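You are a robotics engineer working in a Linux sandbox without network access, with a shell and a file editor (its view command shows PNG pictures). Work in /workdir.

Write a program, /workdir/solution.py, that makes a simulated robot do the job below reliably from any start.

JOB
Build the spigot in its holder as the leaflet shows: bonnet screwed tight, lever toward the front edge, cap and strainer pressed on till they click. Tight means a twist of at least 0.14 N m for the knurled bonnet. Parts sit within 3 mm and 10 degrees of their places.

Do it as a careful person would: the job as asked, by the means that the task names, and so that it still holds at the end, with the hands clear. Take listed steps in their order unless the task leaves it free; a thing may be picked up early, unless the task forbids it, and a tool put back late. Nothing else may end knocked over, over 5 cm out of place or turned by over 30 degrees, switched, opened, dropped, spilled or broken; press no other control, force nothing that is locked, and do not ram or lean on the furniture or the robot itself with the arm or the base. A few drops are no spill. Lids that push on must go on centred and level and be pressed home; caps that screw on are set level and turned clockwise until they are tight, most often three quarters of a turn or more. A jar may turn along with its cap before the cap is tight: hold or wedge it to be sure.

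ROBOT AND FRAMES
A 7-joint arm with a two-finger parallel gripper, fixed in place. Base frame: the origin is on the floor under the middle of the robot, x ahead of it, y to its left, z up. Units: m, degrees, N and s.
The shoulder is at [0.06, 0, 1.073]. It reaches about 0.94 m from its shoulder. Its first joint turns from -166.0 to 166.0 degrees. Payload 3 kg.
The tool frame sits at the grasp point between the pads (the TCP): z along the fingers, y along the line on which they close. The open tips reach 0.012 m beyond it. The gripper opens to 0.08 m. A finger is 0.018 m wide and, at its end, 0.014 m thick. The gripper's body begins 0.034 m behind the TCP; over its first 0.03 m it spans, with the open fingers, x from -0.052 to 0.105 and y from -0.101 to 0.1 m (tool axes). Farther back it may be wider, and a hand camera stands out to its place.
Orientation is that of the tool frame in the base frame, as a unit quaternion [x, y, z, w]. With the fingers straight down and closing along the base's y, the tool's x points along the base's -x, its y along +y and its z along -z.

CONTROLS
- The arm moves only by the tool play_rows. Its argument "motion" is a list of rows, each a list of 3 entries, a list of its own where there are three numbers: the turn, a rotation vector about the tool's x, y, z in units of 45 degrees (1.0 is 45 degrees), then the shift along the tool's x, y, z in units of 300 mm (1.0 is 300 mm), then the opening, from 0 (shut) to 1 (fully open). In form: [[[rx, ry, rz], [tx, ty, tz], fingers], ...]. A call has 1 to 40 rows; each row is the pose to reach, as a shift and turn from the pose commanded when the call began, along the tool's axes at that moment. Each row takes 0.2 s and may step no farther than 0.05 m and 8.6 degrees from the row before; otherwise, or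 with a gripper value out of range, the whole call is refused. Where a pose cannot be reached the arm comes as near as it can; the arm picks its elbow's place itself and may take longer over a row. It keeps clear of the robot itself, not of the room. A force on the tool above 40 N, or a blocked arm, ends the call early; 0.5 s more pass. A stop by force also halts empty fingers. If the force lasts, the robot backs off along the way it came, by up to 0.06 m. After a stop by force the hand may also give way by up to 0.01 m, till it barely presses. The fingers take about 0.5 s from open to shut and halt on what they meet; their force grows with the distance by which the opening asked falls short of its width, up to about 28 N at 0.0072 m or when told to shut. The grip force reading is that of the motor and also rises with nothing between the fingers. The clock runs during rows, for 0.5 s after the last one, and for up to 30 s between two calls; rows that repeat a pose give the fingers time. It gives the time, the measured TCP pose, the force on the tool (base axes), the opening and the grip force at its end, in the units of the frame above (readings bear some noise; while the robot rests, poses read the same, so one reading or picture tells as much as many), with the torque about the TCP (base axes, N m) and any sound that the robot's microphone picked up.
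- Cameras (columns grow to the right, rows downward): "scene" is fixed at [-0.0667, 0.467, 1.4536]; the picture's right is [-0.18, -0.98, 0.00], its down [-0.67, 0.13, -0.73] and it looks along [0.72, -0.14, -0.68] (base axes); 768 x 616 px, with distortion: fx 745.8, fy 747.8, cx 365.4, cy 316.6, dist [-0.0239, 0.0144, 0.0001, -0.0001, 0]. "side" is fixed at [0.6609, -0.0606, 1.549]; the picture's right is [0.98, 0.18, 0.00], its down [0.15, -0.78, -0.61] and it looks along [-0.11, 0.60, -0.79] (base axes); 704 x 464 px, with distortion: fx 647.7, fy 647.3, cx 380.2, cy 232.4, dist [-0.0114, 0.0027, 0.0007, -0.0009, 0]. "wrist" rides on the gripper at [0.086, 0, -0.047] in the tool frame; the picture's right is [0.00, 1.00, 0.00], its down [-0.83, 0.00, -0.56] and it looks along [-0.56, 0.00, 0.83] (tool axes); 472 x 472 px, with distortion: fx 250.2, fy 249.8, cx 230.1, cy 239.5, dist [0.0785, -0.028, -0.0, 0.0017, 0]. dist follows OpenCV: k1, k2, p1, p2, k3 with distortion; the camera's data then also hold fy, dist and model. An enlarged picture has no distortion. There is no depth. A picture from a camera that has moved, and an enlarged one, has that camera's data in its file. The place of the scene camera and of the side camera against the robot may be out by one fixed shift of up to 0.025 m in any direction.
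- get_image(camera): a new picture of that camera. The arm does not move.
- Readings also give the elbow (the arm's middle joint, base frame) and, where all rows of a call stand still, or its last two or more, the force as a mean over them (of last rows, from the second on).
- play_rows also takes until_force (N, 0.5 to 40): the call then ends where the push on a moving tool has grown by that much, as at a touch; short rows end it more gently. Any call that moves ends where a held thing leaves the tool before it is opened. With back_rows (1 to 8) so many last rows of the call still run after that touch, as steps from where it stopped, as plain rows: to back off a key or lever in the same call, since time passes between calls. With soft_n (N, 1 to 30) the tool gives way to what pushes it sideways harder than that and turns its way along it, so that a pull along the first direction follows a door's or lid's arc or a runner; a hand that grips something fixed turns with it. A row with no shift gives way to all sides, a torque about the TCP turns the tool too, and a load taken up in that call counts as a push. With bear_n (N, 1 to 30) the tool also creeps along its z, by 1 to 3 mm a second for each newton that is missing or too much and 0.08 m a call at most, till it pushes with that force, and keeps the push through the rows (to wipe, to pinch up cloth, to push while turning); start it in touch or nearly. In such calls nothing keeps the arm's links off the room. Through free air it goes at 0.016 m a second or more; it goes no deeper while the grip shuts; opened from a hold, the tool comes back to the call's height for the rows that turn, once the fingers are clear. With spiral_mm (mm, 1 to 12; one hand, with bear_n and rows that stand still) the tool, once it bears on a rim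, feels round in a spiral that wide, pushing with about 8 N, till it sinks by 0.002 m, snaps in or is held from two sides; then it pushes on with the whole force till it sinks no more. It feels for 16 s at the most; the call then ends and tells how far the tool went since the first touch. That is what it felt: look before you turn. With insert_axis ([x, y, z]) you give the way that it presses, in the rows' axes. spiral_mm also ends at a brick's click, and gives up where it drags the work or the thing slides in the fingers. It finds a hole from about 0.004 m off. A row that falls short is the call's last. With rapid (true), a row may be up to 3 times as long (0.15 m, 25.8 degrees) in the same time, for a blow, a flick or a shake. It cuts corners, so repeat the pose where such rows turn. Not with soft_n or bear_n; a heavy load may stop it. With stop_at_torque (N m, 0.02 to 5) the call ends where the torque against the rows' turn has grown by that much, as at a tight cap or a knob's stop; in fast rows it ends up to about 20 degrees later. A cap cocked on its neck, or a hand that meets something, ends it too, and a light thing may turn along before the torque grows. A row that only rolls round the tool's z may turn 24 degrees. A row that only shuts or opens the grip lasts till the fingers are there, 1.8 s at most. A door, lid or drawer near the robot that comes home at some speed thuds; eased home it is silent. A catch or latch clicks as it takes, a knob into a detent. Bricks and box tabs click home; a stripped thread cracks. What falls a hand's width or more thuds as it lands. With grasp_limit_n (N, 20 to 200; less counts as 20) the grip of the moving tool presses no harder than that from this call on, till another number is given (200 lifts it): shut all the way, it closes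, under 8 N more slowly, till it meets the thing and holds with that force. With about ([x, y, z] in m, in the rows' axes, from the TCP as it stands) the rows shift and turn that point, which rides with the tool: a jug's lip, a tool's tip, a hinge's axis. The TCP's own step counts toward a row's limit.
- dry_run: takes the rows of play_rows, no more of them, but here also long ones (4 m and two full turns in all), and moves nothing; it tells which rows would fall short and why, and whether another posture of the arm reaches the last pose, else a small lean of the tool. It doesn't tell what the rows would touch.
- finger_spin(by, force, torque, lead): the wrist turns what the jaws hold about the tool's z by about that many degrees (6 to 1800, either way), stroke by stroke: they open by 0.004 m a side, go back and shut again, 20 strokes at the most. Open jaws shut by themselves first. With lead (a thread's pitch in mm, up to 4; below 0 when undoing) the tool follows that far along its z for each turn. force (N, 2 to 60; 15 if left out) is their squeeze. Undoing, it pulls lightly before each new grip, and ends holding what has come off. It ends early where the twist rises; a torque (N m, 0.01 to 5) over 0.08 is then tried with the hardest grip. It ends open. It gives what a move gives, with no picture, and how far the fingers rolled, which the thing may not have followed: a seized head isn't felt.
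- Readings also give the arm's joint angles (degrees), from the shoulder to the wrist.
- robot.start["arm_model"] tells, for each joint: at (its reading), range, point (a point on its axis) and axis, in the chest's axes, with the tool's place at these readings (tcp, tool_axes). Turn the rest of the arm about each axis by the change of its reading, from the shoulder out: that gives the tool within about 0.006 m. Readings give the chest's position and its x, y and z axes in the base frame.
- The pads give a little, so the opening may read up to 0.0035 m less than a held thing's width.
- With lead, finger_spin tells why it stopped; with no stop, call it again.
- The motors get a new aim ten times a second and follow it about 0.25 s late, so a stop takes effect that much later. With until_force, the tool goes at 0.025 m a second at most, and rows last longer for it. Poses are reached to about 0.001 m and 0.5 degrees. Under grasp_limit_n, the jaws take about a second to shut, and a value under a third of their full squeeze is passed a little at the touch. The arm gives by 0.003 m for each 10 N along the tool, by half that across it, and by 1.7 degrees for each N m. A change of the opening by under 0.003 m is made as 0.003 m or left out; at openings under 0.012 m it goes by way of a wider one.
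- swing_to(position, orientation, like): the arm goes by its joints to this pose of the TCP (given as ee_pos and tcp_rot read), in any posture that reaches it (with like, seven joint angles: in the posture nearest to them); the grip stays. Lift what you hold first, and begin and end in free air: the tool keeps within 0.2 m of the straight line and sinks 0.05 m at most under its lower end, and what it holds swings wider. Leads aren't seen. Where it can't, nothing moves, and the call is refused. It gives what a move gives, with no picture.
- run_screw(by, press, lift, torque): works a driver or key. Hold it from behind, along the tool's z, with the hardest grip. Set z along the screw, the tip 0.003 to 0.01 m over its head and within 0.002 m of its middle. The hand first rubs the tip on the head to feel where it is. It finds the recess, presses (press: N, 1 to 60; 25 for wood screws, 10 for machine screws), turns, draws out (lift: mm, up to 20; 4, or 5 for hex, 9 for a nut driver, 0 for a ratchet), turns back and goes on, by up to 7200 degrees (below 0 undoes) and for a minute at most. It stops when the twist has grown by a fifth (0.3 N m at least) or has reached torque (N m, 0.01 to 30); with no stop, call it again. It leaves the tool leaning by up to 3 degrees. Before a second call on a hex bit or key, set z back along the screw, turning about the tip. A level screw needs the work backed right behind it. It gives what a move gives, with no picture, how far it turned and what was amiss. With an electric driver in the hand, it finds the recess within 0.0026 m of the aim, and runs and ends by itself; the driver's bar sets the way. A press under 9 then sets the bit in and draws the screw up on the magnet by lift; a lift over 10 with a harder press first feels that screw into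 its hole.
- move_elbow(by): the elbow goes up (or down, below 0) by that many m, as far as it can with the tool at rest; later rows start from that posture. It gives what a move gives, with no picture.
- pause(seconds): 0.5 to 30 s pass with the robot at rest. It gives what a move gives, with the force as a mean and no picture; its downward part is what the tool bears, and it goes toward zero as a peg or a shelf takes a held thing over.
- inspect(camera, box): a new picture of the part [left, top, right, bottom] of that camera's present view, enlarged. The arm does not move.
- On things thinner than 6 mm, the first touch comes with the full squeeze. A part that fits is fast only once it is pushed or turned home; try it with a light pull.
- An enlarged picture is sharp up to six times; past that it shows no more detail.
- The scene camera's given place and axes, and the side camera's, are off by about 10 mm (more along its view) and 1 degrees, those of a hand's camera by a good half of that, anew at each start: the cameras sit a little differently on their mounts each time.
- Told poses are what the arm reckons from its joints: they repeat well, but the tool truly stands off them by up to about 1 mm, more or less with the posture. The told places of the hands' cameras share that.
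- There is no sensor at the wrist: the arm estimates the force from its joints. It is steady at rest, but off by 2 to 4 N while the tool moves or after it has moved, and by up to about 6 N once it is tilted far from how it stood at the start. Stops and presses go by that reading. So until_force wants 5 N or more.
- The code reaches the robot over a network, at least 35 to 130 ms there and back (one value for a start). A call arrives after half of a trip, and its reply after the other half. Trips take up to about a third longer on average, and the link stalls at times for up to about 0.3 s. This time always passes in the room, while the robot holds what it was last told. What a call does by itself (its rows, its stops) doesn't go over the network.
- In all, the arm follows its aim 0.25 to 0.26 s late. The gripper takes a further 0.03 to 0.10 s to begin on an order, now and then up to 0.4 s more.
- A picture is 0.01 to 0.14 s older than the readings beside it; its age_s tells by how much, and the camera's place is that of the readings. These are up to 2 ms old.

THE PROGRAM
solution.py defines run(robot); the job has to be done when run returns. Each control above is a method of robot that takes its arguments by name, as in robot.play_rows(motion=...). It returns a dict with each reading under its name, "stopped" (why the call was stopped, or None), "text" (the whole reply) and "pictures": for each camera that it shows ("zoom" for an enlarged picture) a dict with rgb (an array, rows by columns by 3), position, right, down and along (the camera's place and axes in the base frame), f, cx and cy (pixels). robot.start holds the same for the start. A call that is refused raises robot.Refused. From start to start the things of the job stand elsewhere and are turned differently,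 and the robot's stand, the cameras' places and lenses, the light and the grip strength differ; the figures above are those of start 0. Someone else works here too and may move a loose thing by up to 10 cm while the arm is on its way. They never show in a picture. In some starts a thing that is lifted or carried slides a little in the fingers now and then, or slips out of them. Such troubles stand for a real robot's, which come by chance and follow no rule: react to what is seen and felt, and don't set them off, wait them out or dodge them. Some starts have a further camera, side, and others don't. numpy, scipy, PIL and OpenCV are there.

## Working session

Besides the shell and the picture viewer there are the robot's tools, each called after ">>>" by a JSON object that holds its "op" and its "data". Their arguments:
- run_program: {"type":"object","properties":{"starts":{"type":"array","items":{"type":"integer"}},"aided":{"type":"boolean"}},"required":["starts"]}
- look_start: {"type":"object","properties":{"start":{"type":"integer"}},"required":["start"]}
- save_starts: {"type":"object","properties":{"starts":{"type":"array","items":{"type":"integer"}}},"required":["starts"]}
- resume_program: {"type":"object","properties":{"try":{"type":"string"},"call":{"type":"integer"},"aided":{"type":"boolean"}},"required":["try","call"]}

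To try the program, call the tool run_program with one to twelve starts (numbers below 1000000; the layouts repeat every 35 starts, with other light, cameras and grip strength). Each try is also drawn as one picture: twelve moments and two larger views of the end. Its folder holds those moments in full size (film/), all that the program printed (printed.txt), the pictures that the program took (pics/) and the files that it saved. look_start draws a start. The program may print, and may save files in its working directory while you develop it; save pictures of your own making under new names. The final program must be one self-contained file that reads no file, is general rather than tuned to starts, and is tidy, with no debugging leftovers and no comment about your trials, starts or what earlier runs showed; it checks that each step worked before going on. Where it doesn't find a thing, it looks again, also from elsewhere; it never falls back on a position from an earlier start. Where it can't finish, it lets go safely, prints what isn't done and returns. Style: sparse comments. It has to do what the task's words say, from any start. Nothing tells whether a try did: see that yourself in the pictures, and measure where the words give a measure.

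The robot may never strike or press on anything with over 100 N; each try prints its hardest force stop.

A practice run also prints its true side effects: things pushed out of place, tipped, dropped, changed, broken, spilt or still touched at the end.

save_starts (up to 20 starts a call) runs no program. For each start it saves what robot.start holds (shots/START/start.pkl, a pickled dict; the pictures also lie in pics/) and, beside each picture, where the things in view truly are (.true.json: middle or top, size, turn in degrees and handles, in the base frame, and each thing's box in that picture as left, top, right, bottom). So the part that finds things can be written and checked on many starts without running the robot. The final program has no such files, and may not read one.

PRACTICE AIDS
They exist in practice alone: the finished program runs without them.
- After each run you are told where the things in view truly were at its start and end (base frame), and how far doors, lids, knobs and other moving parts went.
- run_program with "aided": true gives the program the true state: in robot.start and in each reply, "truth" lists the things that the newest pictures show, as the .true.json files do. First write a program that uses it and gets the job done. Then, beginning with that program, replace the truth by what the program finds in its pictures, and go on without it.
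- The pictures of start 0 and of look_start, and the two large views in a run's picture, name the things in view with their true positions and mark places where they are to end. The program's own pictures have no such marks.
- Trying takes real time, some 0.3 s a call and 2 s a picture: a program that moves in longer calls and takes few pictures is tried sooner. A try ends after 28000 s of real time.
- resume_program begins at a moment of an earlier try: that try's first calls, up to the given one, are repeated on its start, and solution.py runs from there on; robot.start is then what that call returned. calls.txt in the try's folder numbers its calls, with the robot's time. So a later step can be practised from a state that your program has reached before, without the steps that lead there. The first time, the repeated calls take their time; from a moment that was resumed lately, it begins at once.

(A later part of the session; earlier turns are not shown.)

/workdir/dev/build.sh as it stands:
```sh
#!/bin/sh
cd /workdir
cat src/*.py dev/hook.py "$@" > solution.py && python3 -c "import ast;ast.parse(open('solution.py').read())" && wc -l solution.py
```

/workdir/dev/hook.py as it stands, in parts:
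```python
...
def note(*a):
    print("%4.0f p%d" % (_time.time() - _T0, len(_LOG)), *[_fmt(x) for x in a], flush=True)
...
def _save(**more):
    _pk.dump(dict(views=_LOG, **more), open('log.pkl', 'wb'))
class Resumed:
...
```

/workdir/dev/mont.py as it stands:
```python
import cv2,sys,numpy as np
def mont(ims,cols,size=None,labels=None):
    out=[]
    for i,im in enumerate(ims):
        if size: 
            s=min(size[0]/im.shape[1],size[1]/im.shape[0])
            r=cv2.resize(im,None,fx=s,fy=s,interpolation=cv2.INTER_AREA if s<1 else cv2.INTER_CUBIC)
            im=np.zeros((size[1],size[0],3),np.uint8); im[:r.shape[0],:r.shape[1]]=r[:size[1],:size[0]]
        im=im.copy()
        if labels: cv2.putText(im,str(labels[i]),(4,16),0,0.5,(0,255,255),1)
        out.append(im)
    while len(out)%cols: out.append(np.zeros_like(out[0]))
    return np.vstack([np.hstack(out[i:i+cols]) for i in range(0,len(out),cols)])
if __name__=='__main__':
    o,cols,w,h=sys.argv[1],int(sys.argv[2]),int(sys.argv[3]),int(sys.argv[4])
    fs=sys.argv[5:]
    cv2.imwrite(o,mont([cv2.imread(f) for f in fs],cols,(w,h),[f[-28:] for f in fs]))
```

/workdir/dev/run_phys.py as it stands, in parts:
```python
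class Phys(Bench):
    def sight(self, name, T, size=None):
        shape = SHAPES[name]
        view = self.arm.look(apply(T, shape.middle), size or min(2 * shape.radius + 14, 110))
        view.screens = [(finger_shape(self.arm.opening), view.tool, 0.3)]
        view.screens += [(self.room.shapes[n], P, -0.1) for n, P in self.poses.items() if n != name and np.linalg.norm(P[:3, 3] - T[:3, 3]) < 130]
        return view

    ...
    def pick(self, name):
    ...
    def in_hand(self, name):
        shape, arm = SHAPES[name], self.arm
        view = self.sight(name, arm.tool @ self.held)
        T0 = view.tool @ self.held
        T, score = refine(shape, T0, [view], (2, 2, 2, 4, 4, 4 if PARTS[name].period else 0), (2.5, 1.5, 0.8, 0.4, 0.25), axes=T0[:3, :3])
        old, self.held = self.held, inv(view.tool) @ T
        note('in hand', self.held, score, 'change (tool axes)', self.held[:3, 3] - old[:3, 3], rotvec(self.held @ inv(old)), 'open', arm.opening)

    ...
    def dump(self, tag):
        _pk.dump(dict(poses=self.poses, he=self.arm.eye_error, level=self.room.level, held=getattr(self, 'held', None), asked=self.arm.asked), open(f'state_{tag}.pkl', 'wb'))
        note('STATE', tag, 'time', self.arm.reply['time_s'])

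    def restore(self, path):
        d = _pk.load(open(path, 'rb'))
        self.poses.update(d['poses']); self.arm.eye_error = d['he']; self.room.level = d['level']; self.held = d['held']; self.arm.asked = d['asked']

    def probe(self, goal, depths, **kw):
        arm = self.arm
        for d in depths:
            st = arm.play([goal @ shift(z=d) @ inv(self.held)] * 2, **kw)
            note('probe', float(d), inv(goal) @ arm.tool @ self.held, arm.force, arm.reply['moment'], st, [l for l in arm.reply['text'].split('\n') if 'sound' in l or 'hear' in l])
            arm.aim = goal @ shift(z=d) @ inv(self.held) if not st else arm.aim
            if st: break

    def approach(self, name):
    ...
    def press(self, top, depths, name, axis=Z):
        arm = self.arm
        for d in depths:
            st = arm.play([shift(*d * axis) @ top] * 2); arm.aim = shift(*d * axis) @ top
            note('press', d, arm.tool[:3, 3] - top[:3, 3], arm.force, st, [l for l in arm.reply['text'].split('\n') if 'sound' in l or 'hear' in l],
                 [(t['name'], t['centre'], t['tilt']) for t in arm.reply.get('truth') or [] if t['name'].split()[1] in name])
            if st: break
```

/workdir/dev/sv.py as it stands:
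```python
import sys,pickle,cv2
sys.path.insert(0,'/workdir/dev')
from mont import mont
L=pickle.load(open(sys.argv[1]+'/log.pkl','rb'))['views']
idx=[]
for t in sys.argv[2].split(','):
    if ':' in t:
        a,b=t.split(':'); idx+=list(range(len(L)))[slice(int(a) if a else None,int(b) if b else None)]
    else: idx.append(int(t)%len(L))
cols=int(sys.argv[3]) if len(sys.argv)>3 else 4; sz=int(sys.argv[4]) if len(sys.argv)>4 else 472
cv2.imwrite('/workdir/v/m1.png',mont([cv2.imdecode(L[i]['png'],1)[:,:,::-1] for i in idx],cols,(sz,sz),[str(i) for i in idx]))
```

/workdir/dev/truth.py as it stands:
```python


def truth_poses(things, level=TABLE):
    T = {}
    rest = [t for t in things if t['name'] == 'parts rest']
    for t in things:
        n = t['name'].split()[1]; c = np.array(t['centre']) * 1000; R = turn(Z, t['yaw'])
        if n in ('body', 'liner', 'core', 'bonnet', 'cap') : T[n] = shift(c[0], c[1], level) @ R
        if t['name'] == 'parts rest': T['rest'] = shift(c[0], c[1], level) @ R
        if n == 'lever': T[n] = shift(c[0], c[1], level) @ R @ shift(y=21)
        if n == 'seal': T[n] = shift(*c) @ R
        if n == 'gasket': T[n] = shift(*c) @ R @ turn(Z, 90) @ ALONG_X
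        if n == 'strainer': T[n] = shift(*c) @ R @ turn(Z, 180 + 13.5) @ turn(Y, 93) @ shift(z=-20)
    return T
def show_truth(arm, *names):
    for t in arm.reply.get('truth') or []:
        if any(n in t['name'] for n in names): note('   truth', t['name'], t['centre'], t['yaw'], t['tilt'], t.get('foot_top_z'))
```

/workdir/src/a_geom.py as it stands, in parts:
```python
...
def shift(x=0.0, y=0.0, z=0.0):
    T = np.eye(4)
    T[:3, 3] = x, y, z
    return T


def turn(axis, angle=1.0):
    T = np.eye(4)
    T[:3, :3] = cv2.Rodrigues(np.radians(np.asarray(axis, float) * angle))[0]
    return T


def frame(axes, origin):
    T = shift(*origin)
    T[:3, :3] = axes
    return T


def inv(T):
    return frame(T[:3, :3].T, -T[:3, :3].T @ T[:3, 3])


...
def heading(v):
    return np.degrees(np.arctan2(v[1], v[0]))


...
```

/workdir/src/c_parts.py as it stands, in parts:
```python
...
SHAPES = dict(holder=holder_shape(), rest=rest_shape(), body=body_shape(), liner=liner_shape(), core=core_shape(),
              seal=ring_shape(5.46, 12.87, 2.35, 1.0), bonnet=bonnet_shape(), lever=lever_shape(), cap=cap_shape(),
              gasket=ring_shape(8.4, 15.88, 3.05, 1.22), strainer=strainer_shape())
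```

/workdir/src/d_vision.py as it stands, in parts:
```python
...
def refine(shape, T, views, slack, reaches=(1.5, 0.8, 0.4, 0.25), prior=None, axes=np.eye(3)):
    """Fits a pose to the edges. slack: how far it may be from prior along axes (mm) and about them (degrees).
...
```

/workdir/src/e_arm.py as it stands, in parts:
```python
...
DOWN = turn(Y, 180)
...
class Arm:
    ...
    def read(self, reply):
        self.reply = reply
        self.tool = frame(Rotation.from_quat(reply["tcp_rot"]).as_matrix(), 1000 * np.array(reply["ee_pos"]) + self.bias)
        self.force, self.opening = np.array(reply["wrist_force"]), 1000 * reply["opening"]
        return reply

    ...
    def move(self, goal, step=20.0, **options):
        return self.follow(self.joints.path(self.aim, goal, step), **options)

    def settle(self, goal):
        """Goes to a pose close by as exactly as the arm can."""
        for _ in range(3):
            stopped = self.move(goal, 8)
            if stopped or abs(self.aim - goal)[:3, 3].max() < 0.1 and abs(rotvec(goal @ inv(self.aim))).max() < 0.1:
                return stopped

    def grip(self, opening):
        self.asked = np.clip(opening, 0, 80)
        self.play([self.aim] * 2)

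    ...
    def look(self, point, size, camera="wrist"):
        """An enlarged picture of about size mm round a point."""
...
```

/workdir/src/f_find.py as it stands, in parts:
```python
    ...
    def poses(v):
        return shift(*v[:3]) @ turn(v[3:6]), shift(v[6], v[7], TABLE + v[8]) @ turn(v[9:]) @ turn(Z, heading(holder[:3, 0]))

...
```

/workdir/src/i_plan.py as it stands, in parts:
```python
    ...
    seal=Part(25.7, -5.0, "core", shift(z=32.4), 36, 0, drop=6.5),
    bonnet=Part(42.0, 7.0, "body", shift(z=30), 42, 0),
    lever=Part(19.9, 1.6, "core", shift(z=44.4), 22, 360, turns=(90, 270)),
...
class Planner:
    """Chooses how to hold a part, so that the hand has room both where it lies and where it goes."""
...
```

```bash
cd /workdir && sed -i 's/shift(z=30), 42, 0)/shift(z=28), 44, 0)/' src/i_plan.py && cat > dev/r1.py <<'EOF'


def run(robot):
    b = Phys(Resumed(robot, '/workdir/shots/0/start.pkl')); b.planner = Planner(b.room)
    try:
        b.restore('/workdir/runs/017_start0/state_seal2.pkl')
        arm = b.arm; B = b.poses['body']
        b.poses['seal'] = b.poses['core'] @ shift(z=34.4)
        arm.look(B[:3,3]+35*Z, 60)
        b.pick('bonnet'); goal = b.approach('bonnet'); b.dump('above')
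        b.probe(goal, [40, 34, 28, 22, 18, 14, 12, 10, 8, 6, 4], until_force=8)
        b.in_hand('bonnet'); show_truth(arm, 'bonnet', 'seal', 'liner', 'body')
        print(arm.reply['text'])
        b.dump('on')
    finally:
        _save()
EOF
dev/build.sh dev/truth.py dev/run_phys.py dev/r1.py; tail -3 runs/017_start0/calls.txt
```

```text
1160 solution.py
151 157.3 s play_rows
152 158.6 s play_rows
153 158.7 s inspect
```

>>> {"op": "resume_program", "data": {"try": "runs/017_start0", "call": 152, "aided": true}}

```text
start 0: the program ran to its end; ended at 184 s after 27 calls; force stops 0; side effects: spigot bonnet is still touched; picture: runs/018_start0/film.png
truly, at the start (base frame, m): spigot body middle [0.444, 0.559, 0.758], turned 1.0 degrees; valve liner middle [0.666, 0.426, 0.755], turned 46.0 degrees; valve core middle [0.471, 0.409, 0.773], turned 50.0 degrees; stem seal middle [0.716, 0.389, 0.755], turned -30.0 degrees; spigot lever middle [0.52, 0.323, 0.746], turned -6.0 degrees; shank gasket middle [0.688, 0.341, 0.762], turned -120.0 degrees; knurled bonnet middle [0.524, 0.61, 0.75], turned -38.0 degrees; stem cap middle [0.528, 0.395, 0.748], turned -14.0 degrees; mesh strainer middle [0.663, 0.289, 0.757], turned 136.0 degrees
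truly, at the end (base frame, m): spigot body middle [0.595, 0.473, 0.792], turned -45.0 degrees; valve liner middle [0.595, 0.474, 0.795], turned 135.0 degrees; valve core middle [0.595, 0.473, 0.811], turned 135.0 degrees; stem seal middle [0.596, 0.474, 0.812], turned -45.0 degrees; spigot lever middle [0.52, 0.323, 0.746], turned -6.0 degrees; shank gasket middle [0.688, 0.341, 0.762], turned -120.0 degrees; knurled bonnet middle [0.595, 0.473, 0.818], turned -44.0 degrees; stem cap middle [0.528, 0.395, 0.748], turned -14.0 degrees; mesh strainer middle [0.663, 0.29, 0.757], turned 147.0 degrees; parts rest middle [0.688, 0.34, 0.748], turned -30.0 degrees; spigot leaflet middle [0.768, 0.691, 0.873], turned -31.0 degrees; gift bottle middle [0.37, 0.691, 0.812], turned -45.0 degrees; gift bottle middle [0.43, 0.751, 0.812], turned -20.0 degrees; gift bottle middle [0.31, 0.631, 0.812], turned -70.0 degrees
-0.02, -0.0] open 41.60
  61 p5 in hand [0.34 -0.22 19.38 | z -0.004 0.004 -1.000 yaw -60.0] 0.85 change (tool axes) [0.08, 0.0, -0.03] [-0.01, 0.05, 0.0] open 41.60
  65 p5 go True
  65 p6 in hand [0.30 -0.23 19.39 | z -0.004 0.004 -1.000 yaw -60.0] 0.87 change (tool axes) [-0.03, -0.0, 0.02] [0.02, -0.02, -0.0] open 41.60
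  66 p7 base [0.68 -0.57 -0.05 | 0.00 0.00 0.00] 0.62
  67 p7 before [0.66 0.15 47.47 | 0.10 -0.09 -0.14] [2.2, -1.9, -1.6]
  67 p7 STATE above time 172.80
  68 p7 probe 40.00 [0.65 -0.01 40.26 | 0.10 -0.09 -0.14] [1.6, -0.9, -2.2] [0.06, 0.17, 0.09] None []
  69 p7 probe 34.00 [0.37 -0.01 33.86 | 0.10 -0.09 -0.14] [1.4, -0.7, -1.7] [-0.05, 0.07, 0.07] None []
  70 p7 probe 28.00 [0.50 -0.17 28.15 | 0.10 -0.09 -0.14] [1.7, -0.6, -0.6] [0.04, 0.07, 0.1] None []
  71 p7 probe 22.00 [0.50 -0.18 21.95 | 0.10 -0.09 -0.14] [1.5, -0.8, -1.0] [0.01, 0.1, 0.18] None []
  72 p7 probe 18.00 [0.36 -0.18 18.54 | 0.10 -0.09 -0.14] [1.2, -1.1, -0.3] [0.03, 0.18, 0.13] None []
  73 p7 probe 14.00 [0.28 -0.26 14.24 | 0.10 -0.09 -0.14] [1.2, -1.2, -0.3] [0.02, 0.05, 0.14] None []
  75 p7 probe 12.00 [0.28 -0.12 12.04 | 0.10 -0.09 -0.14] [1.2, -1.6, -0.5] [0.12, 0.03, 0.15] None []
  76 p7 probe 10.00 [0.14 -0.26 9.94 | 0.10 -0.09 -0.14] [1.1, -1.8, -0.6] [0.09, 0.01, 0.15] None []
  77 p7 probe 8.00 [0.35 0.23 8.13 | 0.10 -0.09 -0.14] [1.4, -1.5, -0.7] [0.14, 0.02, 0.19] None []
  79 p7 probe 6.00 [0.13 -0.49 5.53 | -0.13 -0.06 -0.14] [1.2, -1.3, -1.8] [0.18, 0.14, 0.17] None []
  80 p7 probe 4.00 [0.14 -0.41 5.53 | 0.10 -0.09 -0.14] [1.2, -1.4, 2.1] [0.15, 0.12, 0.16] None []
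  81 p8 in hand [0.37 -0.22 19.39 | z -0.007 0.003 -1.000 yaw -60.0] 0.81 change (tool axes) [0.06, 0.01, -0.01] [-0.05, 0.2, 0.0] open 41.60
  81 p8    truth spigot body [0.595, 0.473, 0.792] -45.00 0 [0.774, 0.81]
  81 p8    truth valve liner [0.595, 0.474, 0.795] 135.00 1 [0.78, 0.81]
  81 p8    truth stem seal [0.596, 0.474, 0.812] -45.00 1 [0.81, 0.815]
  81 p8    truth knurled bonnet [0.595, 0.473, 0.818] -44.00 0 [0.808, 0.828]
time_s: 183.6
ee_pos: [0.5948, 0.4733, 0.8269]
tcp_rot: [-0.61, 0.792, 0.002, 0.002]
wrist_force: [1.2, -1.4, 2.1]
moment: [0.15, 0.12, 0.16]
opening: 0.0416
grasp_force: 28.4
joint angles: [45.6, 46.7, -5.2, 85.7, 5.4, 47.7, -36.7]
elbow: [0.2649, 0.199, 1.23]
joints allow a turn about the tool's z of: [180.0, -190.0]
chest position: [0.0001, 0.0001, 1.0729]
chest axes: [[1.0, 0.0, 0.0], [0.0, 1.0, 0.0], [0.0, 0.0, 1.0]]
  81 p8 STATE on time 183.60
```

```bash
cd /workdir && tail -2 runs/018_start0/calls.txt; cat > dev/r1.py <<'EOF'


def run(robot):
    b = Phys(Resumed(robot, '/workdir/shots/0/start.pkl')); b.planner = Planner(b.room)
    try:
        b.restore('/workdir/runs/018_start0/state_on.pkl')
        arm = b.arm; B = b.poses['body']
        arm.look(B[:3,3]+45*Z, 60)
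        for k in range(8):
            r = arm.read(robot.finger_spin(by=120, force=20, torque=0.25, lead=3))
            print('\n'.join(l for l in r['text'].split('\n') if not l.startswith(('chest', 'elbow', 'joint'))), r['stopped'], [k for k in r])
            arm.aim = arm.tool
            arm.look(B[:3,3]+45*Z, 60)
            show_truth(arm, 'bonnet', 'seal', 'liner', 'body', 'core')
    finally:
        _save()
EOF
dev/build.sh dev/truth.py dev/run_phys.py dev/r1.py
```

```text
178 183.6 s play_rows
179 183.7 s inspect
1160 solution.py
```

>>> {"op": "resume_program", "data": {"try": "runs/018_start0", "call": 179, "aided": true}}

```text
start 0: the program ran to its end; ended at 300 s after 17 calls; force stops 0; side effects: none; picture: runs/019_start0/film.png
truly, at the start (base frame, m): spigot body middle [0.444, 0.559, 0.758], turned 1.0 degrees; valve liner middle [0.666, 0.426, 0.755], turned 46.0 degrees; valve core middle [0.471, 0.409, 0.773], turned 50.0 degrees; stem seal middle [0.716, 0.389, 0.755], turned -30.0 degrees; spigot lever middle [0.52, 0.323, 0.746], turned -6.0 degrees; shank gasket middle [0.688, 0.341, 0.762], turned -120.0 degrees; knurled bonnet middle [0.524, 0.61, 0.75], turned -38.0 degrees; stem cap middle [0.528, 0.395, 0.748], turned -14.0 degrees; mesh strainer middle [0.663, 0.289, 0.757], turned 136.0 degrees
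truly, at the end (base frame, m): spigot body middle [0.595, 0.473, 0.792], turned -47.0 degrees; valve liner middle [0.596, 0.473, 0.794], turned 131.0 degrees; valve core middle [0.596, 0.473, 0.811], turned 40.0 degrees; stem seal middle [0.596, 0.472, 0.812], turned -144.0 degrees; spigot lever middle [0.52, 0.323, 0.746], turned -6.0 degrees; shank gasket middle [0.688, 0.341, 0.762], turned -120.0 degrees; knurled bonnet middle [0.595, 0.473, 0.812], turned 84.0 degrees; stem cap middle [0.528, 0.395, 0.748], turned -14.0 degrees; mesh strainer middle [0.663, 0.29, 0.757], turned 147.0 degrees; parts rest middle [0.688, 0.34, 0.748], turned -30.0 degrees; spigot leaflet middle [0.768, 0.691, 0.873], turned -31.0 degrees; gift bottle middle [0.37, 0.691, 0.812], turned -45.0 degrees; gift bottle middle [0.43, 0.751, 0.812], turned -20.0 degrees; gift bottle middle [0.31, 0.631, 0.812], turned -70.0 degrees
_pos: [0.595, 0.473, 0.8217]
tcp_rot: [0.381, 0.925, 0.005, 0.0]
wrist_force: [2.5, -3.0, -0.5]
mean force: [2.51, -3.01, -0.51]
moment: [0.21, 0.23, 0.02]
opening: 0.0636
grasp_force: 0.0
fingers rolled: 120.0
strokes: 2 None ['stopped', 'text', 'time_s', 'ee_pos', 'tcp_rot', 'wrist_force', 'mean force', 'moment', 'opening', 'grasp_force', 'joint angles', 'elbow', 'chest position', 'chest axes', 'fingers rolled', 'strokes', 'truth', 'pictures']
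 111 p7    truth spigot body [0.595, 0.473, 0.792] -47.00 0 [0.774, 0.81]
 111 p7    truth valve liner [0.595, 0.474, 0.795] 132.00 1 [0.78, 0.81]
 111 p7    truth valve core [0.595, 0.474, 0.811] 133.00 0 [0.778, 0.844]
 111 p7    truth stem seal [0.596, 0.474, 0.812] -47.00 1 [0.81, 0.815]
 111 p7    truth knurled bonnet [0.595, 0.473, 0.814] -44.00 0 [0.804, 0.824]
time_s: 282.7
ee_pos: [0.595, 0.4729, 0.8212]
tcp_rot: [0.379, 0.925, 0.004, 0.0]
wrist_force: [1.1, -3.0, -0.9]
mean force: [1.04, -3.03, -0.89]
moment: [0.15, 0.07, 0.12]
opening: 0.0636
grasp_force: 0.1
fingers rolled: 120.0
strokes: 2 None ['stopped', 'text', 'time_s', 'ee_pos', 'tcp_rot', 'wrist_force', 'mean force', 'moment', 'opening', 'grasp_force', 'joint angles', 'elbow', 'chest position', 'chest axes', 'fingers rolled', 'strokes', 'truth', 'pictures']
 126 p8    truth spigot body [0.595, 0.473, 0.792] -47.00 0 [0.774, 0.81]
 126 p8    truth valve liner [0.595, 0.474, 0.795] 133.00 1 [0.78, 0.81]
 126 p8    truth valve core [0.595, 0.474, 0.811] 132.00 0 [0.778, 0.844]
 126 p8    truth stem seal [0.596, 0.474, 0.812] -48.00 1 [0.81, 0.815]
 126 p8    truth knurled bonnet [0.595, 0.473, 0.813] -164.00 0 [0.803, 0.823]
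time_s: 299.4
ee_pos: [0.5949, 0.473, 0.8207]
tcp_rot: [0.379, 0.926, 0.002, 0.003]
wrist_force: [2.0, -3.9, 0.7]
mean force: [2.05, -3.88, 0.74]
moment: [0.28, 0.15, 0.01]
opening: 0.0632
grasp_force: 0.0
fingers rolled: 120.0
strokes: 2 None ['stopped', 'text', 'time_s', 'ee_pos', 'tcp_rot', 'wrist_force', 'mean force', 'moment', 'opening', 'grasp_force', 'joint angles', 'elbow', 'chest position', 'chest axes', 'fingers rolled', 'strokes', 'truth', 'pictures']
 155 p9    truth spigot body [0.595, 0.473, 0.792] -47.00 0 [0.774, 0.81]
 155 p9    truth valve liner [0.596, 0.473, 0.794] 131.00 0 [0.779, 0.809]
 155 p9    truth valve core [0.596, 0.473, 0.811] 40.00 0 [0.778, 0.844]
 155 p9    truth stem seal [0.596, 0.472, 0.812] -144.00 0 [0.809, 0.814]
 155 p9    truth knurled bonnet [0.595, 0.473, 0.812] 84.00 0 [0.802, 0.822]
```

```bash
cd /workdir && cat runs/019_start0/printed.txt | head -120; python3 dev/sv.py runs/019_start0 0:8 4 400
```

```text
time_s: 191.4
ee_pos: [0.5952, 0.4726, 0.8246]
tcp_rot: [0.38, 0.925, 0.001, -0.003]
wrist_force: [1.9, -1.3, 0.4]
mean force: [1.54, -1.61, 1.0]
moment: [0.25, 0.09, 0.02]
opening: 0.0636
grasp_force: 0.1
fingers rolled: 120.0
strokes: 2 None ['stopped', 'text', 'time_s', 'ee_pos', 'tcp_rot', 'wrist_force', 'mean force', 'moment', 'opening', 'grasp_force', 'joint angles', 'elbow', 'chest position', 'chest axes', 'fingers rolled', 'strokes', 'truth', 'pictures']
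  37 p2    truth spigot body [0.595, 0.473, 0.792] -47.00 0 [0.774, 0.81]
  37 p2    truth valve liner [0.595, 0.474, 0.795] 132.00 1 [0.78, 0.81]
  37 p2    truth valve core [0.595, 0.474, 0.811] 133.00 0 [0.778, 0.844]
  37 p2    truth stem seal [0.596, 0.474, 0.812] -48.00 1 [0.81, 0.815]
  37 p2    truth knurled bonnet [0.595, 0.473, 0.817] -164.00 0 [0.807, 0.827]
time_s: 206.8
ee_pos: [0.5958, 0.4727, 0.824]
tcp_rot: [0.381, 0.925, 0.001, -0.003]
wrist_force: [2.1, -1.4, -1.5]
mean force: [2.16, -1.44, -1.53]
moment: [0.14, 0.26, 0.03]
opening: 0.0636
grasp_force: 0.0
fingers rolled: 120.0
strokes: 2 None ['stopped', 'text', 'time_s', 'ee_pos', 'tcp_rot', 'wrist_force', 'mean force', 'moment', 'opening', 'grasp_force', 'joint angles', 'elbow', 'chest position', 'chest axes', 'fingers rolled', 'strokes', 'truth', 'pictures']
  52 p3    truth spigot body [0.595, 0.473, 0.792] -47.00 0 [0.774, 0.81]
  52 p3    truth valve liner [0.596, 0.474, 0.795] 133.00 1 [0.78, 0.81]
  52 p3    truth valve core [0.595, 0.474, 0.811] 133.00 0 [0.778, 0.844]
  52 p3    truth stem seal [0.596, 0.474, 0.812] -47.00 1 [0.81, 0.815]
  52 p3    truth knurled bonnet [0.595, 0.473, 0.816] 76.00 0 [0.806, 0.826]
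time_s: 222.4
ee_pos: [0.5957, 0.4725, 0.8232]
tcp_rot: [0.381, 0.925, 0.002, -0.004]
wrist_force: [1.3, -2.1, -0.4]
mean force: [1.24, -2.12, -0.43]
moment: [0.11, 0.0, -0.03]
opening: 0.0636
grasp_force: 0.0
fingers rolled: 120.0
strokes: 2 None ['stopped', 'text', 'time_s', 'ee_pos', 'tcp_rot', 'wrist_force', 'mean force', 'moment', 'opening', 'grasp_force', 'joint angles', 'elbow', 'chest position', 'chest axes', 'fingers rolled', 'strokes', 'truth', 'pictures']
  66 p4    truth spigot body [0.595, 0.473, 0.792] -47.00 0 [0.774, 0.81]
  66 p4    truth valve liner [0.596, 0.474, 0.795] 133.00 1 [0.78, 0.81]
  66 p4    truth valve core [0.595, 0.473, 0.811] 133.00 0 [0.778, 0.844]
  66 p4    truth stem seal [0.596, 0.474, 0.812] -47.00 1 [0.81, 0.815]
  66 p4    truth knurled bonnet [0.595, 0.473, 0.816] -44.00 0 [0.806, 0.826]
time_s: 237.5
ee_pos: [0.5957, 0.4726, 0.8227]
tcp_rot: [0.383, 0.924, 0.003, -0.001]
wrist_force: [1.2, -2.5, 0.7]
mean force: [1.18, -2.49, 0.62]
moment: [0.15, 0.05, 0.08]
opening: 0.0636
grasp_force: 0.2
fingers rolled: 120.0
strokes: 2 None ['stopped', 'text', 'time_s', 'ee_pos', 'tcp_rot', 'wrist_force', 'mean force', 'moment', 'opening', 'grasp_force', 'joint angles', 'elbow', 'chest position', 'chest axes', 'fingers rolled', 'strokes', 'truth', 'pictures']
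  81 p5    truth spigot body [0.595, 0.473, 0.792] -47.00 0 [0.774, 0.81]
  81 p5    truth valve liner [0.596, 0.473, 0.795] 132.00 1 [0.78, 0.81]
  81 p5    truth valve core [0.595, 0.473, 0.811] 133.00 0 [0.778, 0.844]
  81 p5    truth stem seal [0.596, 0.474, 0.812] -48.00 1 [0.81, 0.815]
  81 p5    truth knurled bonnet [0.595, 0.473, 0.815] -164.00 0 [0.805, 0.825]
time_s: 252.6
ee_pos: [0.5949, 0.473, 0.8221]
tcp_rot: [0.38, 0.925, 0.003, -0.002]
wrist_force: [1.3, -1.6, -0.4]
mean force: [1.31, -1.65, -0.48]
moment: [0.2, 0.09, 0.12]
opening: 0.0636
grasp_force: 0.1
fingers rolled: 120.0
strokes: 2 None ['stopped', 'text', 'time_s', 'ee_pos', 'tcp_rot', 'wrist_force', 'mean force', 'moment', 'opening', 'grasp_force', 'joint angles', 'elbow', 'chest position', 'chest axes', 'fingers rolled', 'strokes', 'truth', 'pictures']
  96 p6    truth spigot body [0.595, 0.473, 0.792] -47.00 0 [0.774, 0.81]
  96 p6    truth valve liner [0.596, 0.473, 0.795] 133.00 1 [0.78, 0.81]
  96 p6    truth valve core [0.596, 0.473, 0.811] 133.00 0 [0.778, 0.844]
  96 p6    truth stem seal [0.596, 0.473, 0.812] -47.00 1 [0.81, 0.815]
  96 p6    truth knurled bonnet [0.595, 0.473, 0.814] 76.00 0 [0.804, 0.824]
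time_s: 267.6
ee_pos: [0.595, 0.473, 0.8217]
tcp_rot: [0.381, 0.925, 0.005, 0.0]
wrist_force: [2.5, -3.0, -0.5]
mean force: [2.51, -3.01, -0.51]
moment: [0.21, 0.23, 0.02]
opening: 0.0636
grasp_force: 0.0
fingers rolled: 120.0
strokes: 2 None ['stopped', 'text', 'time_s', 'ee_pos', 'tcp_rot', 'wrist_force', 'mean force', 'moment', 'opening', 'grasp_force', 'joint angles', 'elbow', 'chest position', 'chest axes', 'fingers rolled', 'strokes', 'truth', 'pictures']
 111 p7    truth spigot body [0.595, 0.473, 0.792] -47.00 0 [0.774, 0.81]
 111 p7    truth valve liner [0.595, 0.474, 0.795] 132.00 1 [0.78, 0.81]
 111 p7    truth valve core [0.595, 0.474, 0.811] 133.00 0 [0.778, 0.844]
 111 p7    truth stem seal [0.596, 0.474, 0.812] -47.00 1 [0.81, 0.815]
 111 p7    truth knurled bonnet [0.595, 0.473, 0.814] -44.00 0 [0.804, 0.824]
time_s: 282.7
ee_pos: [0.595, 0.4729, 0.8212]
tcp_rot: [0.379, 0.925, 0.004, 0.0]
wrist_force: [1.1, -3.0, -0.9]
mean force: [1.04, -3.03, -0.89]
moment: [0.15, 0.07, 0.12]
opening: 0.0636
grasp_force: 0.1
fingers rolled: 120.0
strokes: 2 None ['stopped', 'text', 'time_s', 'ee_pos', 'tcp_rot', 'wrist_force', 'mean force', 'moment', 'opening', 'grasp_force', 'joint angles', 'elbow', 'chest position', 'chest axes', 'fingers rolled', 'strokes', 'truth', 'pictures']
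 126 p8    truth spigot body [0.595, 0.473, 0.792] -47.00 0 [0.774, 0.81]
 126 p8    truth valve liner [0.595, 0.474, 0.795] 133.00 1 [0.78, 0.81]
 126 p8    truth valve core [0.595, 0.474, 0.811] 132.00 0 [0.778, 0.844]
 126 p8    truth stem seal [0.596, 0.474, 0.812] -48.00 1 [0.81, 0.815]
 126 p8    truth knurled bonnet [0.595, 0.473, 0.813] -164.00 0 [0.803, 0.823]
time_s: 299.4
ee_pos: [0.5949, 0.473, 0.8207]
tcp_rot: [0.379, 0.926, 0.002, 0.003]
wrist_force: [2.0, -3.9, 0.7]
mean force: [2.05, -3.88, 0.74]
moment: [0.28, 0.15, 0.01]
opening: 0.0632
grasp_force: 0.0
fingers rolled: 120.0
strokes: 2 None ['stopped', 'text', 'time_s', 'ee_pos', 'tcp_rot', 'wrist_force', 'mean force', 'moment', 'opening', 'grasp_force', 'joint angles', 'elbow', 'chest position', 'chest axes', 'fingers rolled', 'strokes', 'truth', 'pictures']
 155 p9    truth spigot body [0.595, 0.473, 0.792] -47.00 0 [0.774, 0.81]
 155 p9    truth valve liner [0.596, 0.473, 0.794] 131.00 0 [0.779, 0.809]
 155 p9    truth valve core [0.596, 0.473, 0.811] 40.00 0 [0.778, 0.844]
 155 p9    truth stem seal [0.596, 0.472, 0.812] -144.00 0 [0.809, 0.814]
 155 p9    truth knurled bonnet [0.595, 0.473, 0.812] 84.00 0 [0.802, 0.822]
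```

```bash
cd /workdir && tail -2 runs/019_start0/calls.txt; cat > dev/r1.py <<'EOF'


def run(robot):
    b = Phys(Resumed(robot, '/workdir/shots/0/start.pkl')); b.planner = Planner(b.room)
    try:
        b.restore('/workdir/runs/018_start0/state_on.pkl')
        arm = b.arm; B = b.poses['body']
        arm.look(B[:3,3]+45*Z, 60)
        for k, (by, tq) in enumerate([(360, 0.25), (360, 0.25), (180, 0.25), (180, 0.5), (180, 1.0)]):
            r = arm.read(robot.finger_spin(by=by, force=20, torque=tq, lead=2))
            print(by, tq, '; '.join(l for l in r['text'].split('\n') if not l.startswith(('chest', 'elbow', 'joint'))), r['stopped'])
            arm.aim = arm.tool
            arm.look(B[:3,3]+45*Z, 60)
            show_truth(arm, 'bonnet', 'seal', 'liner', 'body', 'core')
    finally:
        _save()
EOF
dev/build.sh dev/truth.py dev/run_phys.py dev/r1.py
```

```text
195 299.4 s finger_spin
196 299.5 s inspect
1160 solution.py
```

>>> {"op": "resume_program", "data": {"try": "runs/019_start0", "call": 196, "aided": true}}

```text
start 0: the program ran to its end; ended at 392 s after 11 calls; force stops 0; side effects: none; picture: runs/020_start0/film.png
truly, at the start (base frame, m): spigot body middle [0.444, 0.559, 0.758], turned 1.0 degrees; valve liner middle [0.666, 0.426, 0.755], turned 46.0 degrees; valve core middle [0.471, 0.409, 0.773], turned 50.0 degrees; stem seal middle [0.716, 0.389, 0.755], turned -30.0 degrees; spigot lever middle [0.52, 0.323, 0.746], turned -6.0 degrees; shank gasket middle [0.688, 0.341, 0.762], turned -120.0 degrees; knurled bonnet middle [0.524, 0.61, 0.75], turned -38.0 degrees; stem cap middle [0.528, 0.395, 0.748], turned -14.0 degrees; mesh strainer middle [0.663, 0.289, 0.757], turned 136.0 degrees
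truly, at the end (base frame, m): spigot body middle [0.596, 0.472, 0.792], turned -47.0 degrees; valve core middle [0.596, 0.472, 0.811], turned -33.0 degrees; spigot lever middle [0.52, 0.323, 0.746], turned -6.0 degrees; shank gasket middle [0.688, 0.341, 0.762], turned -120.0 degrees; knurled bonnet middle [0.596, 0.472, 0.812], turned -47.0 degrees; stem cap middle [0.528, 0.395, 0.748], turned -14.0 degrees; mesh strainer middle [0.663, 0.29, 0.757], turned 147.0 degrees; parts rest middle [0.688, 0.34, 0.748], turned -30.0 degrees; spigot leaflet middle [0.768, 0.691, 0.873], turned -31.0 degrees; gift bottle middle [0.37, 0.691, 0.812], turned -45.0 degrees; gift bottle middle [0.43, 0.751, 0.812], turned -20.0 degrees; gift bottle middle [0.31, 0.631, 0.812], turned -70.0 degrees
: the twist at the wrist rose to the torque asked for the twist at the wrist rose to the torque asked for
 172 p2    truth spigot body [0.596, 0.471, 0.792] -44.00 0 [0.774, 0.81]
 172 p2    truth valve core [0.597, 0.471, 0.811] -11.00 0 [0.778, 0.844]
 172 p2    truth knurled bonnet [0.596, 0.472, 0.812] 0.00 0 [0.802, 0.822]
360 0.25 time_s: 337.3; ee_pos: [0.5954, 0.4729, 0.82]; tcp_rot: [-0.179, 0.984, 0.0, 0.004]; wrist_force: [1.8, -2.3, -1.5]; mean force: [1.67, -2.36, -1.48]; moment: [0.09, 0.22, -0.09]; opening: 0.0632; grasp_force: 0.1; fingers rolled: 11.0; strokes: 2; stopped: the twist at the wrist rose to the torque asked for the twist at the wrist rose to the torque asked for
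 191 p3    truth spigot body [0.595, 0.473, 0.792] -45.00 0 [0.774, 0.81]
 191 p3    truth valve core [0.595, 0.473, 0.811] -28.00 0 [0.778, 0.844]
 191 p3    truth knurled bonnet [0.595, 0.473, 0.812] -31.00 0 [0.802, 0.822]
180 0.25 time_s: 349.9; ee_pos: [0.5958, 0.4727, 0.8199]; tcp_rot: [0.014, 1.0, 0.0, 0.004]; wrist_force: [0.8, -1.6, 0.9]; mean force: [0.71, -1.72, 0.86]; moment: [0.07, -0.03, 0.09]; opening: 0.0624; grasp_force: 0.0; fingers rolled: 11.0; strokes: 2; stopped: the twist at the wrist rose to the torque asked for the twist at the wrist rose to the torque asked for
 208 p4    truth spigot body [0.595, 0.473, 0.792] -44.00 0 [0.774, 0.81]
 208 p4    truth valve core [0.596, 0.473, 0.811] -28.00 0 [0.778, 0.844]
 208 p4    truth knurled bonnet [0.595, 0.473, 0.812] -36.00 0 [0.802, 0.822]
180 0.5 time_s: 367.8; ee_pos: [0.5954, 0.4725, 0.82]; tcp_rot: [0.509, 0.861, -0.002, 0.005]; wrist_force: [1.0, -2.7, -0.5]; mean force: [0.75, -2.81, -0.44]; moment: [0.24, 0.04, -0.01]; opening: 0.0628; grasp_force: 0.2; fingers rolled: 180.0; strokes: 2 None
 233 p5    truth spigot body [0.595, 0.473, 0.792] -47.00 0 [0.774, 0.81]
 233 p5    truth valve core [0.596, 0.473, 0.811] -33.00 0 [0.778, 0.844]
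 233 p5    truth knurled bonnet [0.595, 0.473, 0.812] -47.00 0 [0.802, 0.822]
180 1.0 time_s: 392.0; ee_pos: [0.5961, 0.4718, 0.8199]; tcp_rot: [0.507, 0.862, -0.005, 0.006]; wrist_force: [2.5, -2.9, 0.9]; mean force: [2.57, -3.07, 0.86]; moment: [0.23, 0.19, -0.03]; opening: 0.062; grasp_force: 0.1; fingers rolled: 180.0; strokes: 3 None
 266 p6    truth spigot body [0.596, 0.472, 0.792] -47.00 0 [0.774, 0.81]
 266 p6    truth valve core [0.596, 0.472, 0.811] -33.00 0 [0.778, 0.844]
 266 p6    truth knurled bonnet [0.596, 0.472, 0.812] -47.00 0 [0.802, 0.822]
```

```bash
cd /workdir && cat runs/020_start0/printed.txt | head -120; python3 dev/sv.py runs/020_start0 0:6 3 400
```

```text
360 0.25 time_s: 324.2; ee_pos: [0.5952, 0.4731, 0.8204]; tcp_rot: [-0.429, 0.903, 0.001, 0.004]; wrist_force: [2.7, -2.6, -0.2]; mean force: [2.61, -2.48, -0.31]; moment: [0.17, 0.15, -0.04]; opening: 0.0632; grasp_force: 0.1; fingers rolled: 41.0; strokes: 3; stopped: the twist at the wrist rose to the torque asked for the twist at the wrist rose to the torque asked for
 172 p2    truth spigot body [0.596, 0.471, 0.792] -44.00 0 [0.774, 0.81]
 172 p2    truth valve core [0.597, 0.471, 0.811] -11.00 0 [0.778, 0.844]
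 172 p2    truth knurled bonnet [0.596, 0.472, 0.812] 0.00 0 [0.802, 0.822]
360 0.25 time_s: 337.3; ee_pos: [0.5954, 0.4729, 0.82]; tcp_rot: [-0.179, 0.984, 0.0, 0.004]; wrist_force: [1.8, -2.3, -1.5]; mean force: [1.67, -2.36, -1.48]; moment: [0.09, 0.22, -0.09]; opening: 0.0632; grasp_force: 0.1; fingers rolled: 11.0; strokes: 2; stopped: the twist at the wrist rose to the torque asked for the twist at the wrist rose to the torque asked for
 191 p3    truth spigot body [0.595, 0.473, 0.792] -45.00 0 [0.774, 0.81]
 191 p3    truth valve core [0.595, 0.473, 0.811] -28.00 0 [0.778, 0.844]
 191 p3    truth knurled bonnet [0.595, 0.473, 0.812] -31.00 0 [0.802, 0.822]
180 0.25 time_s: 349.9; ee_pos: [0.5958, 0.4727, 0.8199]; tcp_rot: [0.014, 1.0, 0.0, 0.004]; wrist_force: [0.8, -1.6, 0.9]; mean force: [0.71, -1.72, 0.86]; moment: [0.07, -0.03, 0.09]; opening: 0.0624; grasp_force: 0.0; fingers rolled: 11.0; strokes: 2; stopped: the twist at the wrist rose to the torque asked for the twist at the wrist rose to the torque asked for
 208 p4    truth spigot body [0.595, 0.473, 0.792] -44.00 0 [0.774, 0.81]
 208 p4    truth valve core [0.596, 0.473, 0.811] -28.00 0 [0.778, 0.844]
 208 p4    truth knurled bonnet [0.595, 0.473, 0.812] -36.00 0 [0.802, 0.822]
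180 0.5 time_s: 367.8; ee_pos: [0.5954, 0.4725, 0.82]; tcp_rot: [0.509, 0.861, -0.002, 0.005]; wrist_force: [1.0, -2.7, -0.5]; mean force: [0.75, -2.81, -0.44]; moment: [0.24, 0.04, -0.01]; opening: 0.0628; grasp_force: 0.2; fingers rolled: 180.0; strokes: 2 None
 233 p5    truth spigot body [0.595, 0.473, 0.792] -47.00 0 [0.774, 0.81]
 233 p5    truth valve core [0.596, 0.473, 0.811] -33.00 0 [0.778, 0.844]
 233 p5    truth knurled bonnet [0.595, 0.473, 0.812] -47.00 0 [0.802, 0.822]
180 1.0 time_s: 392.0; ee_pos: [0.5961, 0.4718, 0.8199]; tcp_rot: [0.507, 0.862, -0.005, 0.006]; wrist_force: [2.5, -2.9, 0.9]; mean force: [2.57, -3.07, 0.86]; moment: [0.23, 0.19, -0.03]; opening: 0.062; grasp_force: 0.1; fingers rolled: 180.0; strokes: 3 None
 266 p6    truth spigot body [0.596, 0.472, 0.792] -47.00 0 [0.774, 0.81]
 266 p6    truth valve core [0.596, 0.472, 0.811] -33.00 0 [0.778, 0.844]
 266 p6    truth knurled bonnet [0.596, 0.472, 0.812] -47.00 0 [0.802, 0.822]
```

```bash
cd /workdir && ls runs/01[1-6]*/state_*; grep -h "STATE" runs/01[1-6]*/printed.txt; cat runs/015_start0/printed.txt | cut -c1-220 | tail -40; cat runs/016_start0/printed.txt | cut -c1-220 | head -30
```

```text
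runs/012_start0/state_liner.pkl
runs/013_start0/state_above.pkl
runs/013_start0/state_liner.pkl
runs/014_start0/state_liner.pkl
runs/015_start0/state_liner.pkl
runs/016_start0/state_above.pkl
runs/016_start0/state_core.pkl
  58 p9 STATE liner time 68.00
  16 p7 STATE above time 48.30
  35 p9 STATE liner time 66.00
  30 p3 STATE liner time 62.80
  35 p2 STATE liner time 79.40
  33 p8 STATE above time 97.20
  49 p10 STATE core time 111.90
  20 p1 22 [0.04, 0.61, 21.99] [1.3, -2.3, 0.2] None
  20 p1    truth valve liner [0.595, 0.474, 0.808] 135.00 3 [0.792, 0.823]
  21 p1 19 [0.04, 0.41, 18.89] [0.4, -1.8, 0.7] None
  21 p1    truth valve liner [0.595, 0.474, 0.808] 135.00 3 [0.792, 0.823]
  21 p1 16 [0.34, 0.51, 16.39] [0.5, -1.8, 1.0] None
  21 p1    truth valve liner [0.595, 0.474, 0.808] 135.00 3 [0.792, 0.823]
  22 p1 13 [0.24, 0.71, 13.89] [0.5, -1.2, 1.6] None
  22 p1    truth valve liner [0.595, 0.474, 0.808] 135.00 3 [0.792, 0.823]
  22 p1 10 [0.34, 0.71, 13.79] [-1.0, -2.6, 6.1] None
  22 p1    truth valve liner [0.595, 0.474, 0.808] 135.00 3 [0.792, 0.824]
  23 p1 7 [0.34, 0.71, 13.59] [-2.6, -2.4, 11.1] None
  23 p1    truth valve liner [0.595, 0.474, 0.808] 135.00 3 [0.792, 0.823]
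  25 p1 4 [0.74, 0.61, 13.09] [-4.0, -5.9, 16.2] None
  25 p1    truth valve liner [0.595, 0.475, 0.807] 135.00 2 [0.792, 0.823]
  26 p1 1 [0.94, 0.11, 11.49] [-4.7, -7.2, 19.5] None
  26 p1    truth valve liner [0.595, 0.475, 0.806] 135.00 0 [0.791, 0.821]
  27 p1 -2 [0.94, 0.11, 8.99] [-5.3, -7.4, 20.4] None
  27 p1    truth valve liner [0.595, 0.475, 0.804] 135.00 0 [0.788, 0.819]
  28 p1 -5 [0.94, 0.21, 6.29] [-5.5, -6.9, 20.6] None
  28 p1    truth valve liner [0.595, 0.475, 0.801] 135.00 0 [0.786, 0.816]
  29 p1 -8 [0.94, -0.09, 2.79] [-4.9, -7.1, 19.4] None
  29 p1    truth valve liner [0.595, 0.475, 0.797] 135.00 0 [0.782, 0.812]
  31 p1 -11 [0.74, 0.11, 0.99] [-5.6, -8.2, 20.9] None
  31 p1    truth valve liner [0.595, 0.475, 0.795] 135.00 0 [0.78, 0.81]
  33 p1 -14 [0.74, 0.11, 0.89] [-7.3, -9.7, 25.1] None
  33 p1    truth valve liner [0.595, 0.475, 0.795] 135.00 0 [0.78, 0.81]
  35 p2    truth spigot body [0.595, 0.474, 0.792] -45.00 0 [0.774, 0.81]
  35 p2    truth valve liner [0.595, 0.475, 0.795] 135.00 0 [0.78, 0.81]
  35 p2 STATE liner time 79.40
  16 p1 body [-0.03 0.53 34.47 | 0.09 -0.03 0.25] 0.70
  17 p2 liner [0.14 0.81 5.80 | 0.00 0.00 0.01] 0.80
  18 p2 go True G [-0.00 0.00 46.60 | z 0.000 -0.000 -1.000 yaw 165.0]
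  19 p3 core lies [471.09 408.70 739.67 | z 0.000 0.000 1.000 yaw 50.7] 0.75 vs truth [-0.17 -0.26 0.12 | 0.00 0.00 0.71]
  21 p3 down None [0.6, -2.1, -0.6]
  22 p4 second look [0.03 0.01 -0.02 | 0.04 -0.02 0.52] 0.76 tool off [0.50 0.37 -0.27 | -0.02 0.10 0.06]
  23 p4 grip 9.20 28.00 [0.6, -2.1, -0.2] expected [-0.61 -0.37 46.89 | z 0.002 -0.000 -1.000 yaw 164.4]
  23 p5 in hand [-0.64 -0.62 46.85 | z 0.001 0.011 -1.000 yaw 165.3] 0.74 change (tool axes) [-0.03, -0.25, -0.04] [0.64, 0.06, 0.92] open 9.20
  25 p6 in hand [-0.57 -0.59 46.83 | z 0.001 0.011 -1.000 yaw 165.1] 0.76 change (tool axes) [0.07, 0.02, -0.02] [-0.02, -0.02, -0.24] open 9.20
  29 p6 go True
  30 p7 in hand [-0.59 -0.55 46.90 | z -0.002 0.010 -1.000 yaw 165.3] 0.74 change (tool axes) [-0.01, 0.05, 0.07] [-0.04, 0.18, 0.2] open 9.20
  31 p8 base [-0.07 0.11 -0.19 | 0.00 0.00 0.00] 0.80
  33 p8 before [-0.46 -0.49 33.34 | 0.10 0.00 -0.11] [0.6, -3.4, -1.4]
  33 p8 STATE above time 97.20
  34 p8 probe 30.00 [0.39 -0.35 29.94 | 0.10 0.00 -0.11] [1.0, -2.5, -1.1] [0.24, 0.03, 0.11] None []
  35 p8 probe 28.00 [-0.38 0.43 28.53 | 0.10 0.00 -0.11] [0.6, -2.5, -1.1] [0.24, 0.04, 0.09] None []
  36 p8 probe 26.00 [-0.08 0.53 26.13 | 0.13 -0.11 -0.11] [0.5, -1.7, -1.4] [0.09, 0.0, 0.2] None []
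  37 p8 probe 22.00 [-0.17 0.51 22.53 | 0.10 0.00 -0.11] [0.3, -1.7, -1.2] [0.14, -0.03, 0.01] None []
  38 p8 probe 16.00 [-0.42 0.15 16.32 | -0.01 -0.03 -0.11] [0.5, -1.4, -1.0] [0.16, -0.05, 0.06] None []
  39 p8 probe 10.00 [-0.30 0.11 10.72 | 0.10 0.00 -0.11] [1.6, -1.8, -0.1] [0.08, 0.13, 0.06] None []
  40 p8 probe 4.00 [-0.37 0.19 4.61 | 0.10 0.00 -0.11] [1.1, -0.8, 0.5] [0.05, -0.05, 0.11] None []
  41 p8 probe 0.00 [-0.37 0.20 0.31 | 0.10 0.00 -0.11] [1.6, -0.5, 0.9] [-0.01, 0.06, 0.1] None []
  42 p8 probe -2.00 [0.06 0.05 -1.59 | 0.10 0.00 -0.11] [1.7, -0.6, 0.9] [-0.04, 0.1, 0.05] None []
  43 p8 probe -4.00 [0.15 -0.11 -1.89 | -0.01 -0.03 -0.11] [1.5, -0.8, 4.1] [-0.06, 0.13, 0.1] None []
  44 p8 probe -6.00 [0.15 -0.25 -1.89 | -0.01 -0.03 -0.11] [0.2, -1.8, 7.6] [-0.06, 0.12, 0.11] None []
  46 p8 probe -8.00 [0.06 -0.56 -1.90 | -0.04 0.08 -0.11] [-1.0, -2.8, 10.9] [-0.08, 0.12, 0.11] None []
  46 p9 in hand [-0.66 -0.17 46.73 | z 0.003 0.001 -1.000 yaw 165.3] 0.69 change (tool axes) [-0.07, 0.37, -0.16] [-0.52, -0.27, 0.01] open 9.20
  48 p9 released [1.7, -0.8, 1.7] []
  49 p10 core in holder [0.35 1.42 38.42 | z 0.003 -0.003 1.000 yaw -179.3] 0.77
  49 p10    truth valve core [0.595, 0.474, 0.811] 135.00 0 [0.778, 0.844]
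```

View /workdir/v/m1.png

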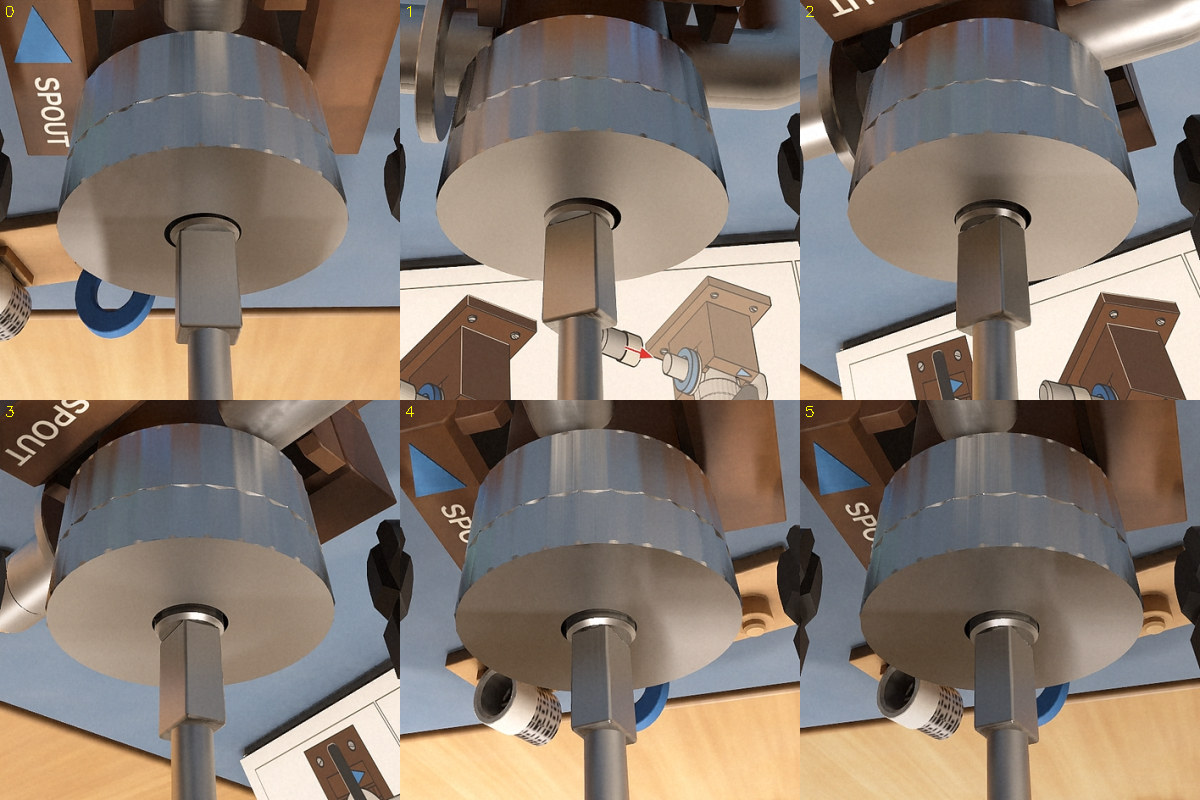

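```bash
cd /workdir && tail -3 runs/015_start0/calls.txt; cat > dev/r1.py <<'EOF'


def run(robot):
    b = Phys(Resumed(robot, '/workdir/shots/0/start.pkl')); b.planner = Planner(b.room)
    try:
        b.restore('/workdir/runs/016_start0/state_above.pkl')
        arm = b.arm; B = b.poses['body']; arm.asked = arm.opening
        arm.look(B[:3,3]+35*Z, 60)
        arm.grip(16)
        R = (turn(Z, heading(B[:3,0]) + 90) @ DOWN)[:3,:3]
        R = arm.aim[:3,:3]
        note('yaw', heading(R[:,1]) - heading(B[:3,0]))
        top = frame(R, B[:3,3] + (36+12)*Z) @ shift(y=-15)
        arm.move(shift(z=20) @ top); arm.settle(shift(z=6) @ top)
        b.sight('body', B, 60)
        b.press(top, [3, 0, -2, -4, -6, -8, -10, -12, -14, -16, -18, -20], ('liner', 'body'))
        b.sight('body', B, 60)
        arm.move(shift(z=45) @ top); arm.grip(60); arm.move(shift(z=45) @ top @ shift(y=15))
        view = b.sight('liner', B @ shift(z=4), 60)
        del b.poses['liner']
        T, sc = refine(SHAPES['body'], B, [view], (1,1,1,0,0,0)); note('body', inv(B) @ T, sc); b.poses['body'] = B = T
        L = B @ shift(z=5)
        T, sc = refine(SHAPES['liner'], L, [view], (0.3,0.3,3,0,0,0), (2,1,0.5,0.25)); note('liner', inv(B) @ T, sc)
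        b.poses['liner'] = T
        show_truth(arm, 'liner'); b.dump('liner')
    finally:
        _save()
EOF
dev/build.sh dev/truth.py dev/run_phys.py dev/r1.py
```

```text
72 78.1 s play_rows
73 79.4 s play_rows
74 79.5 s inspect
1171 solution.py
```

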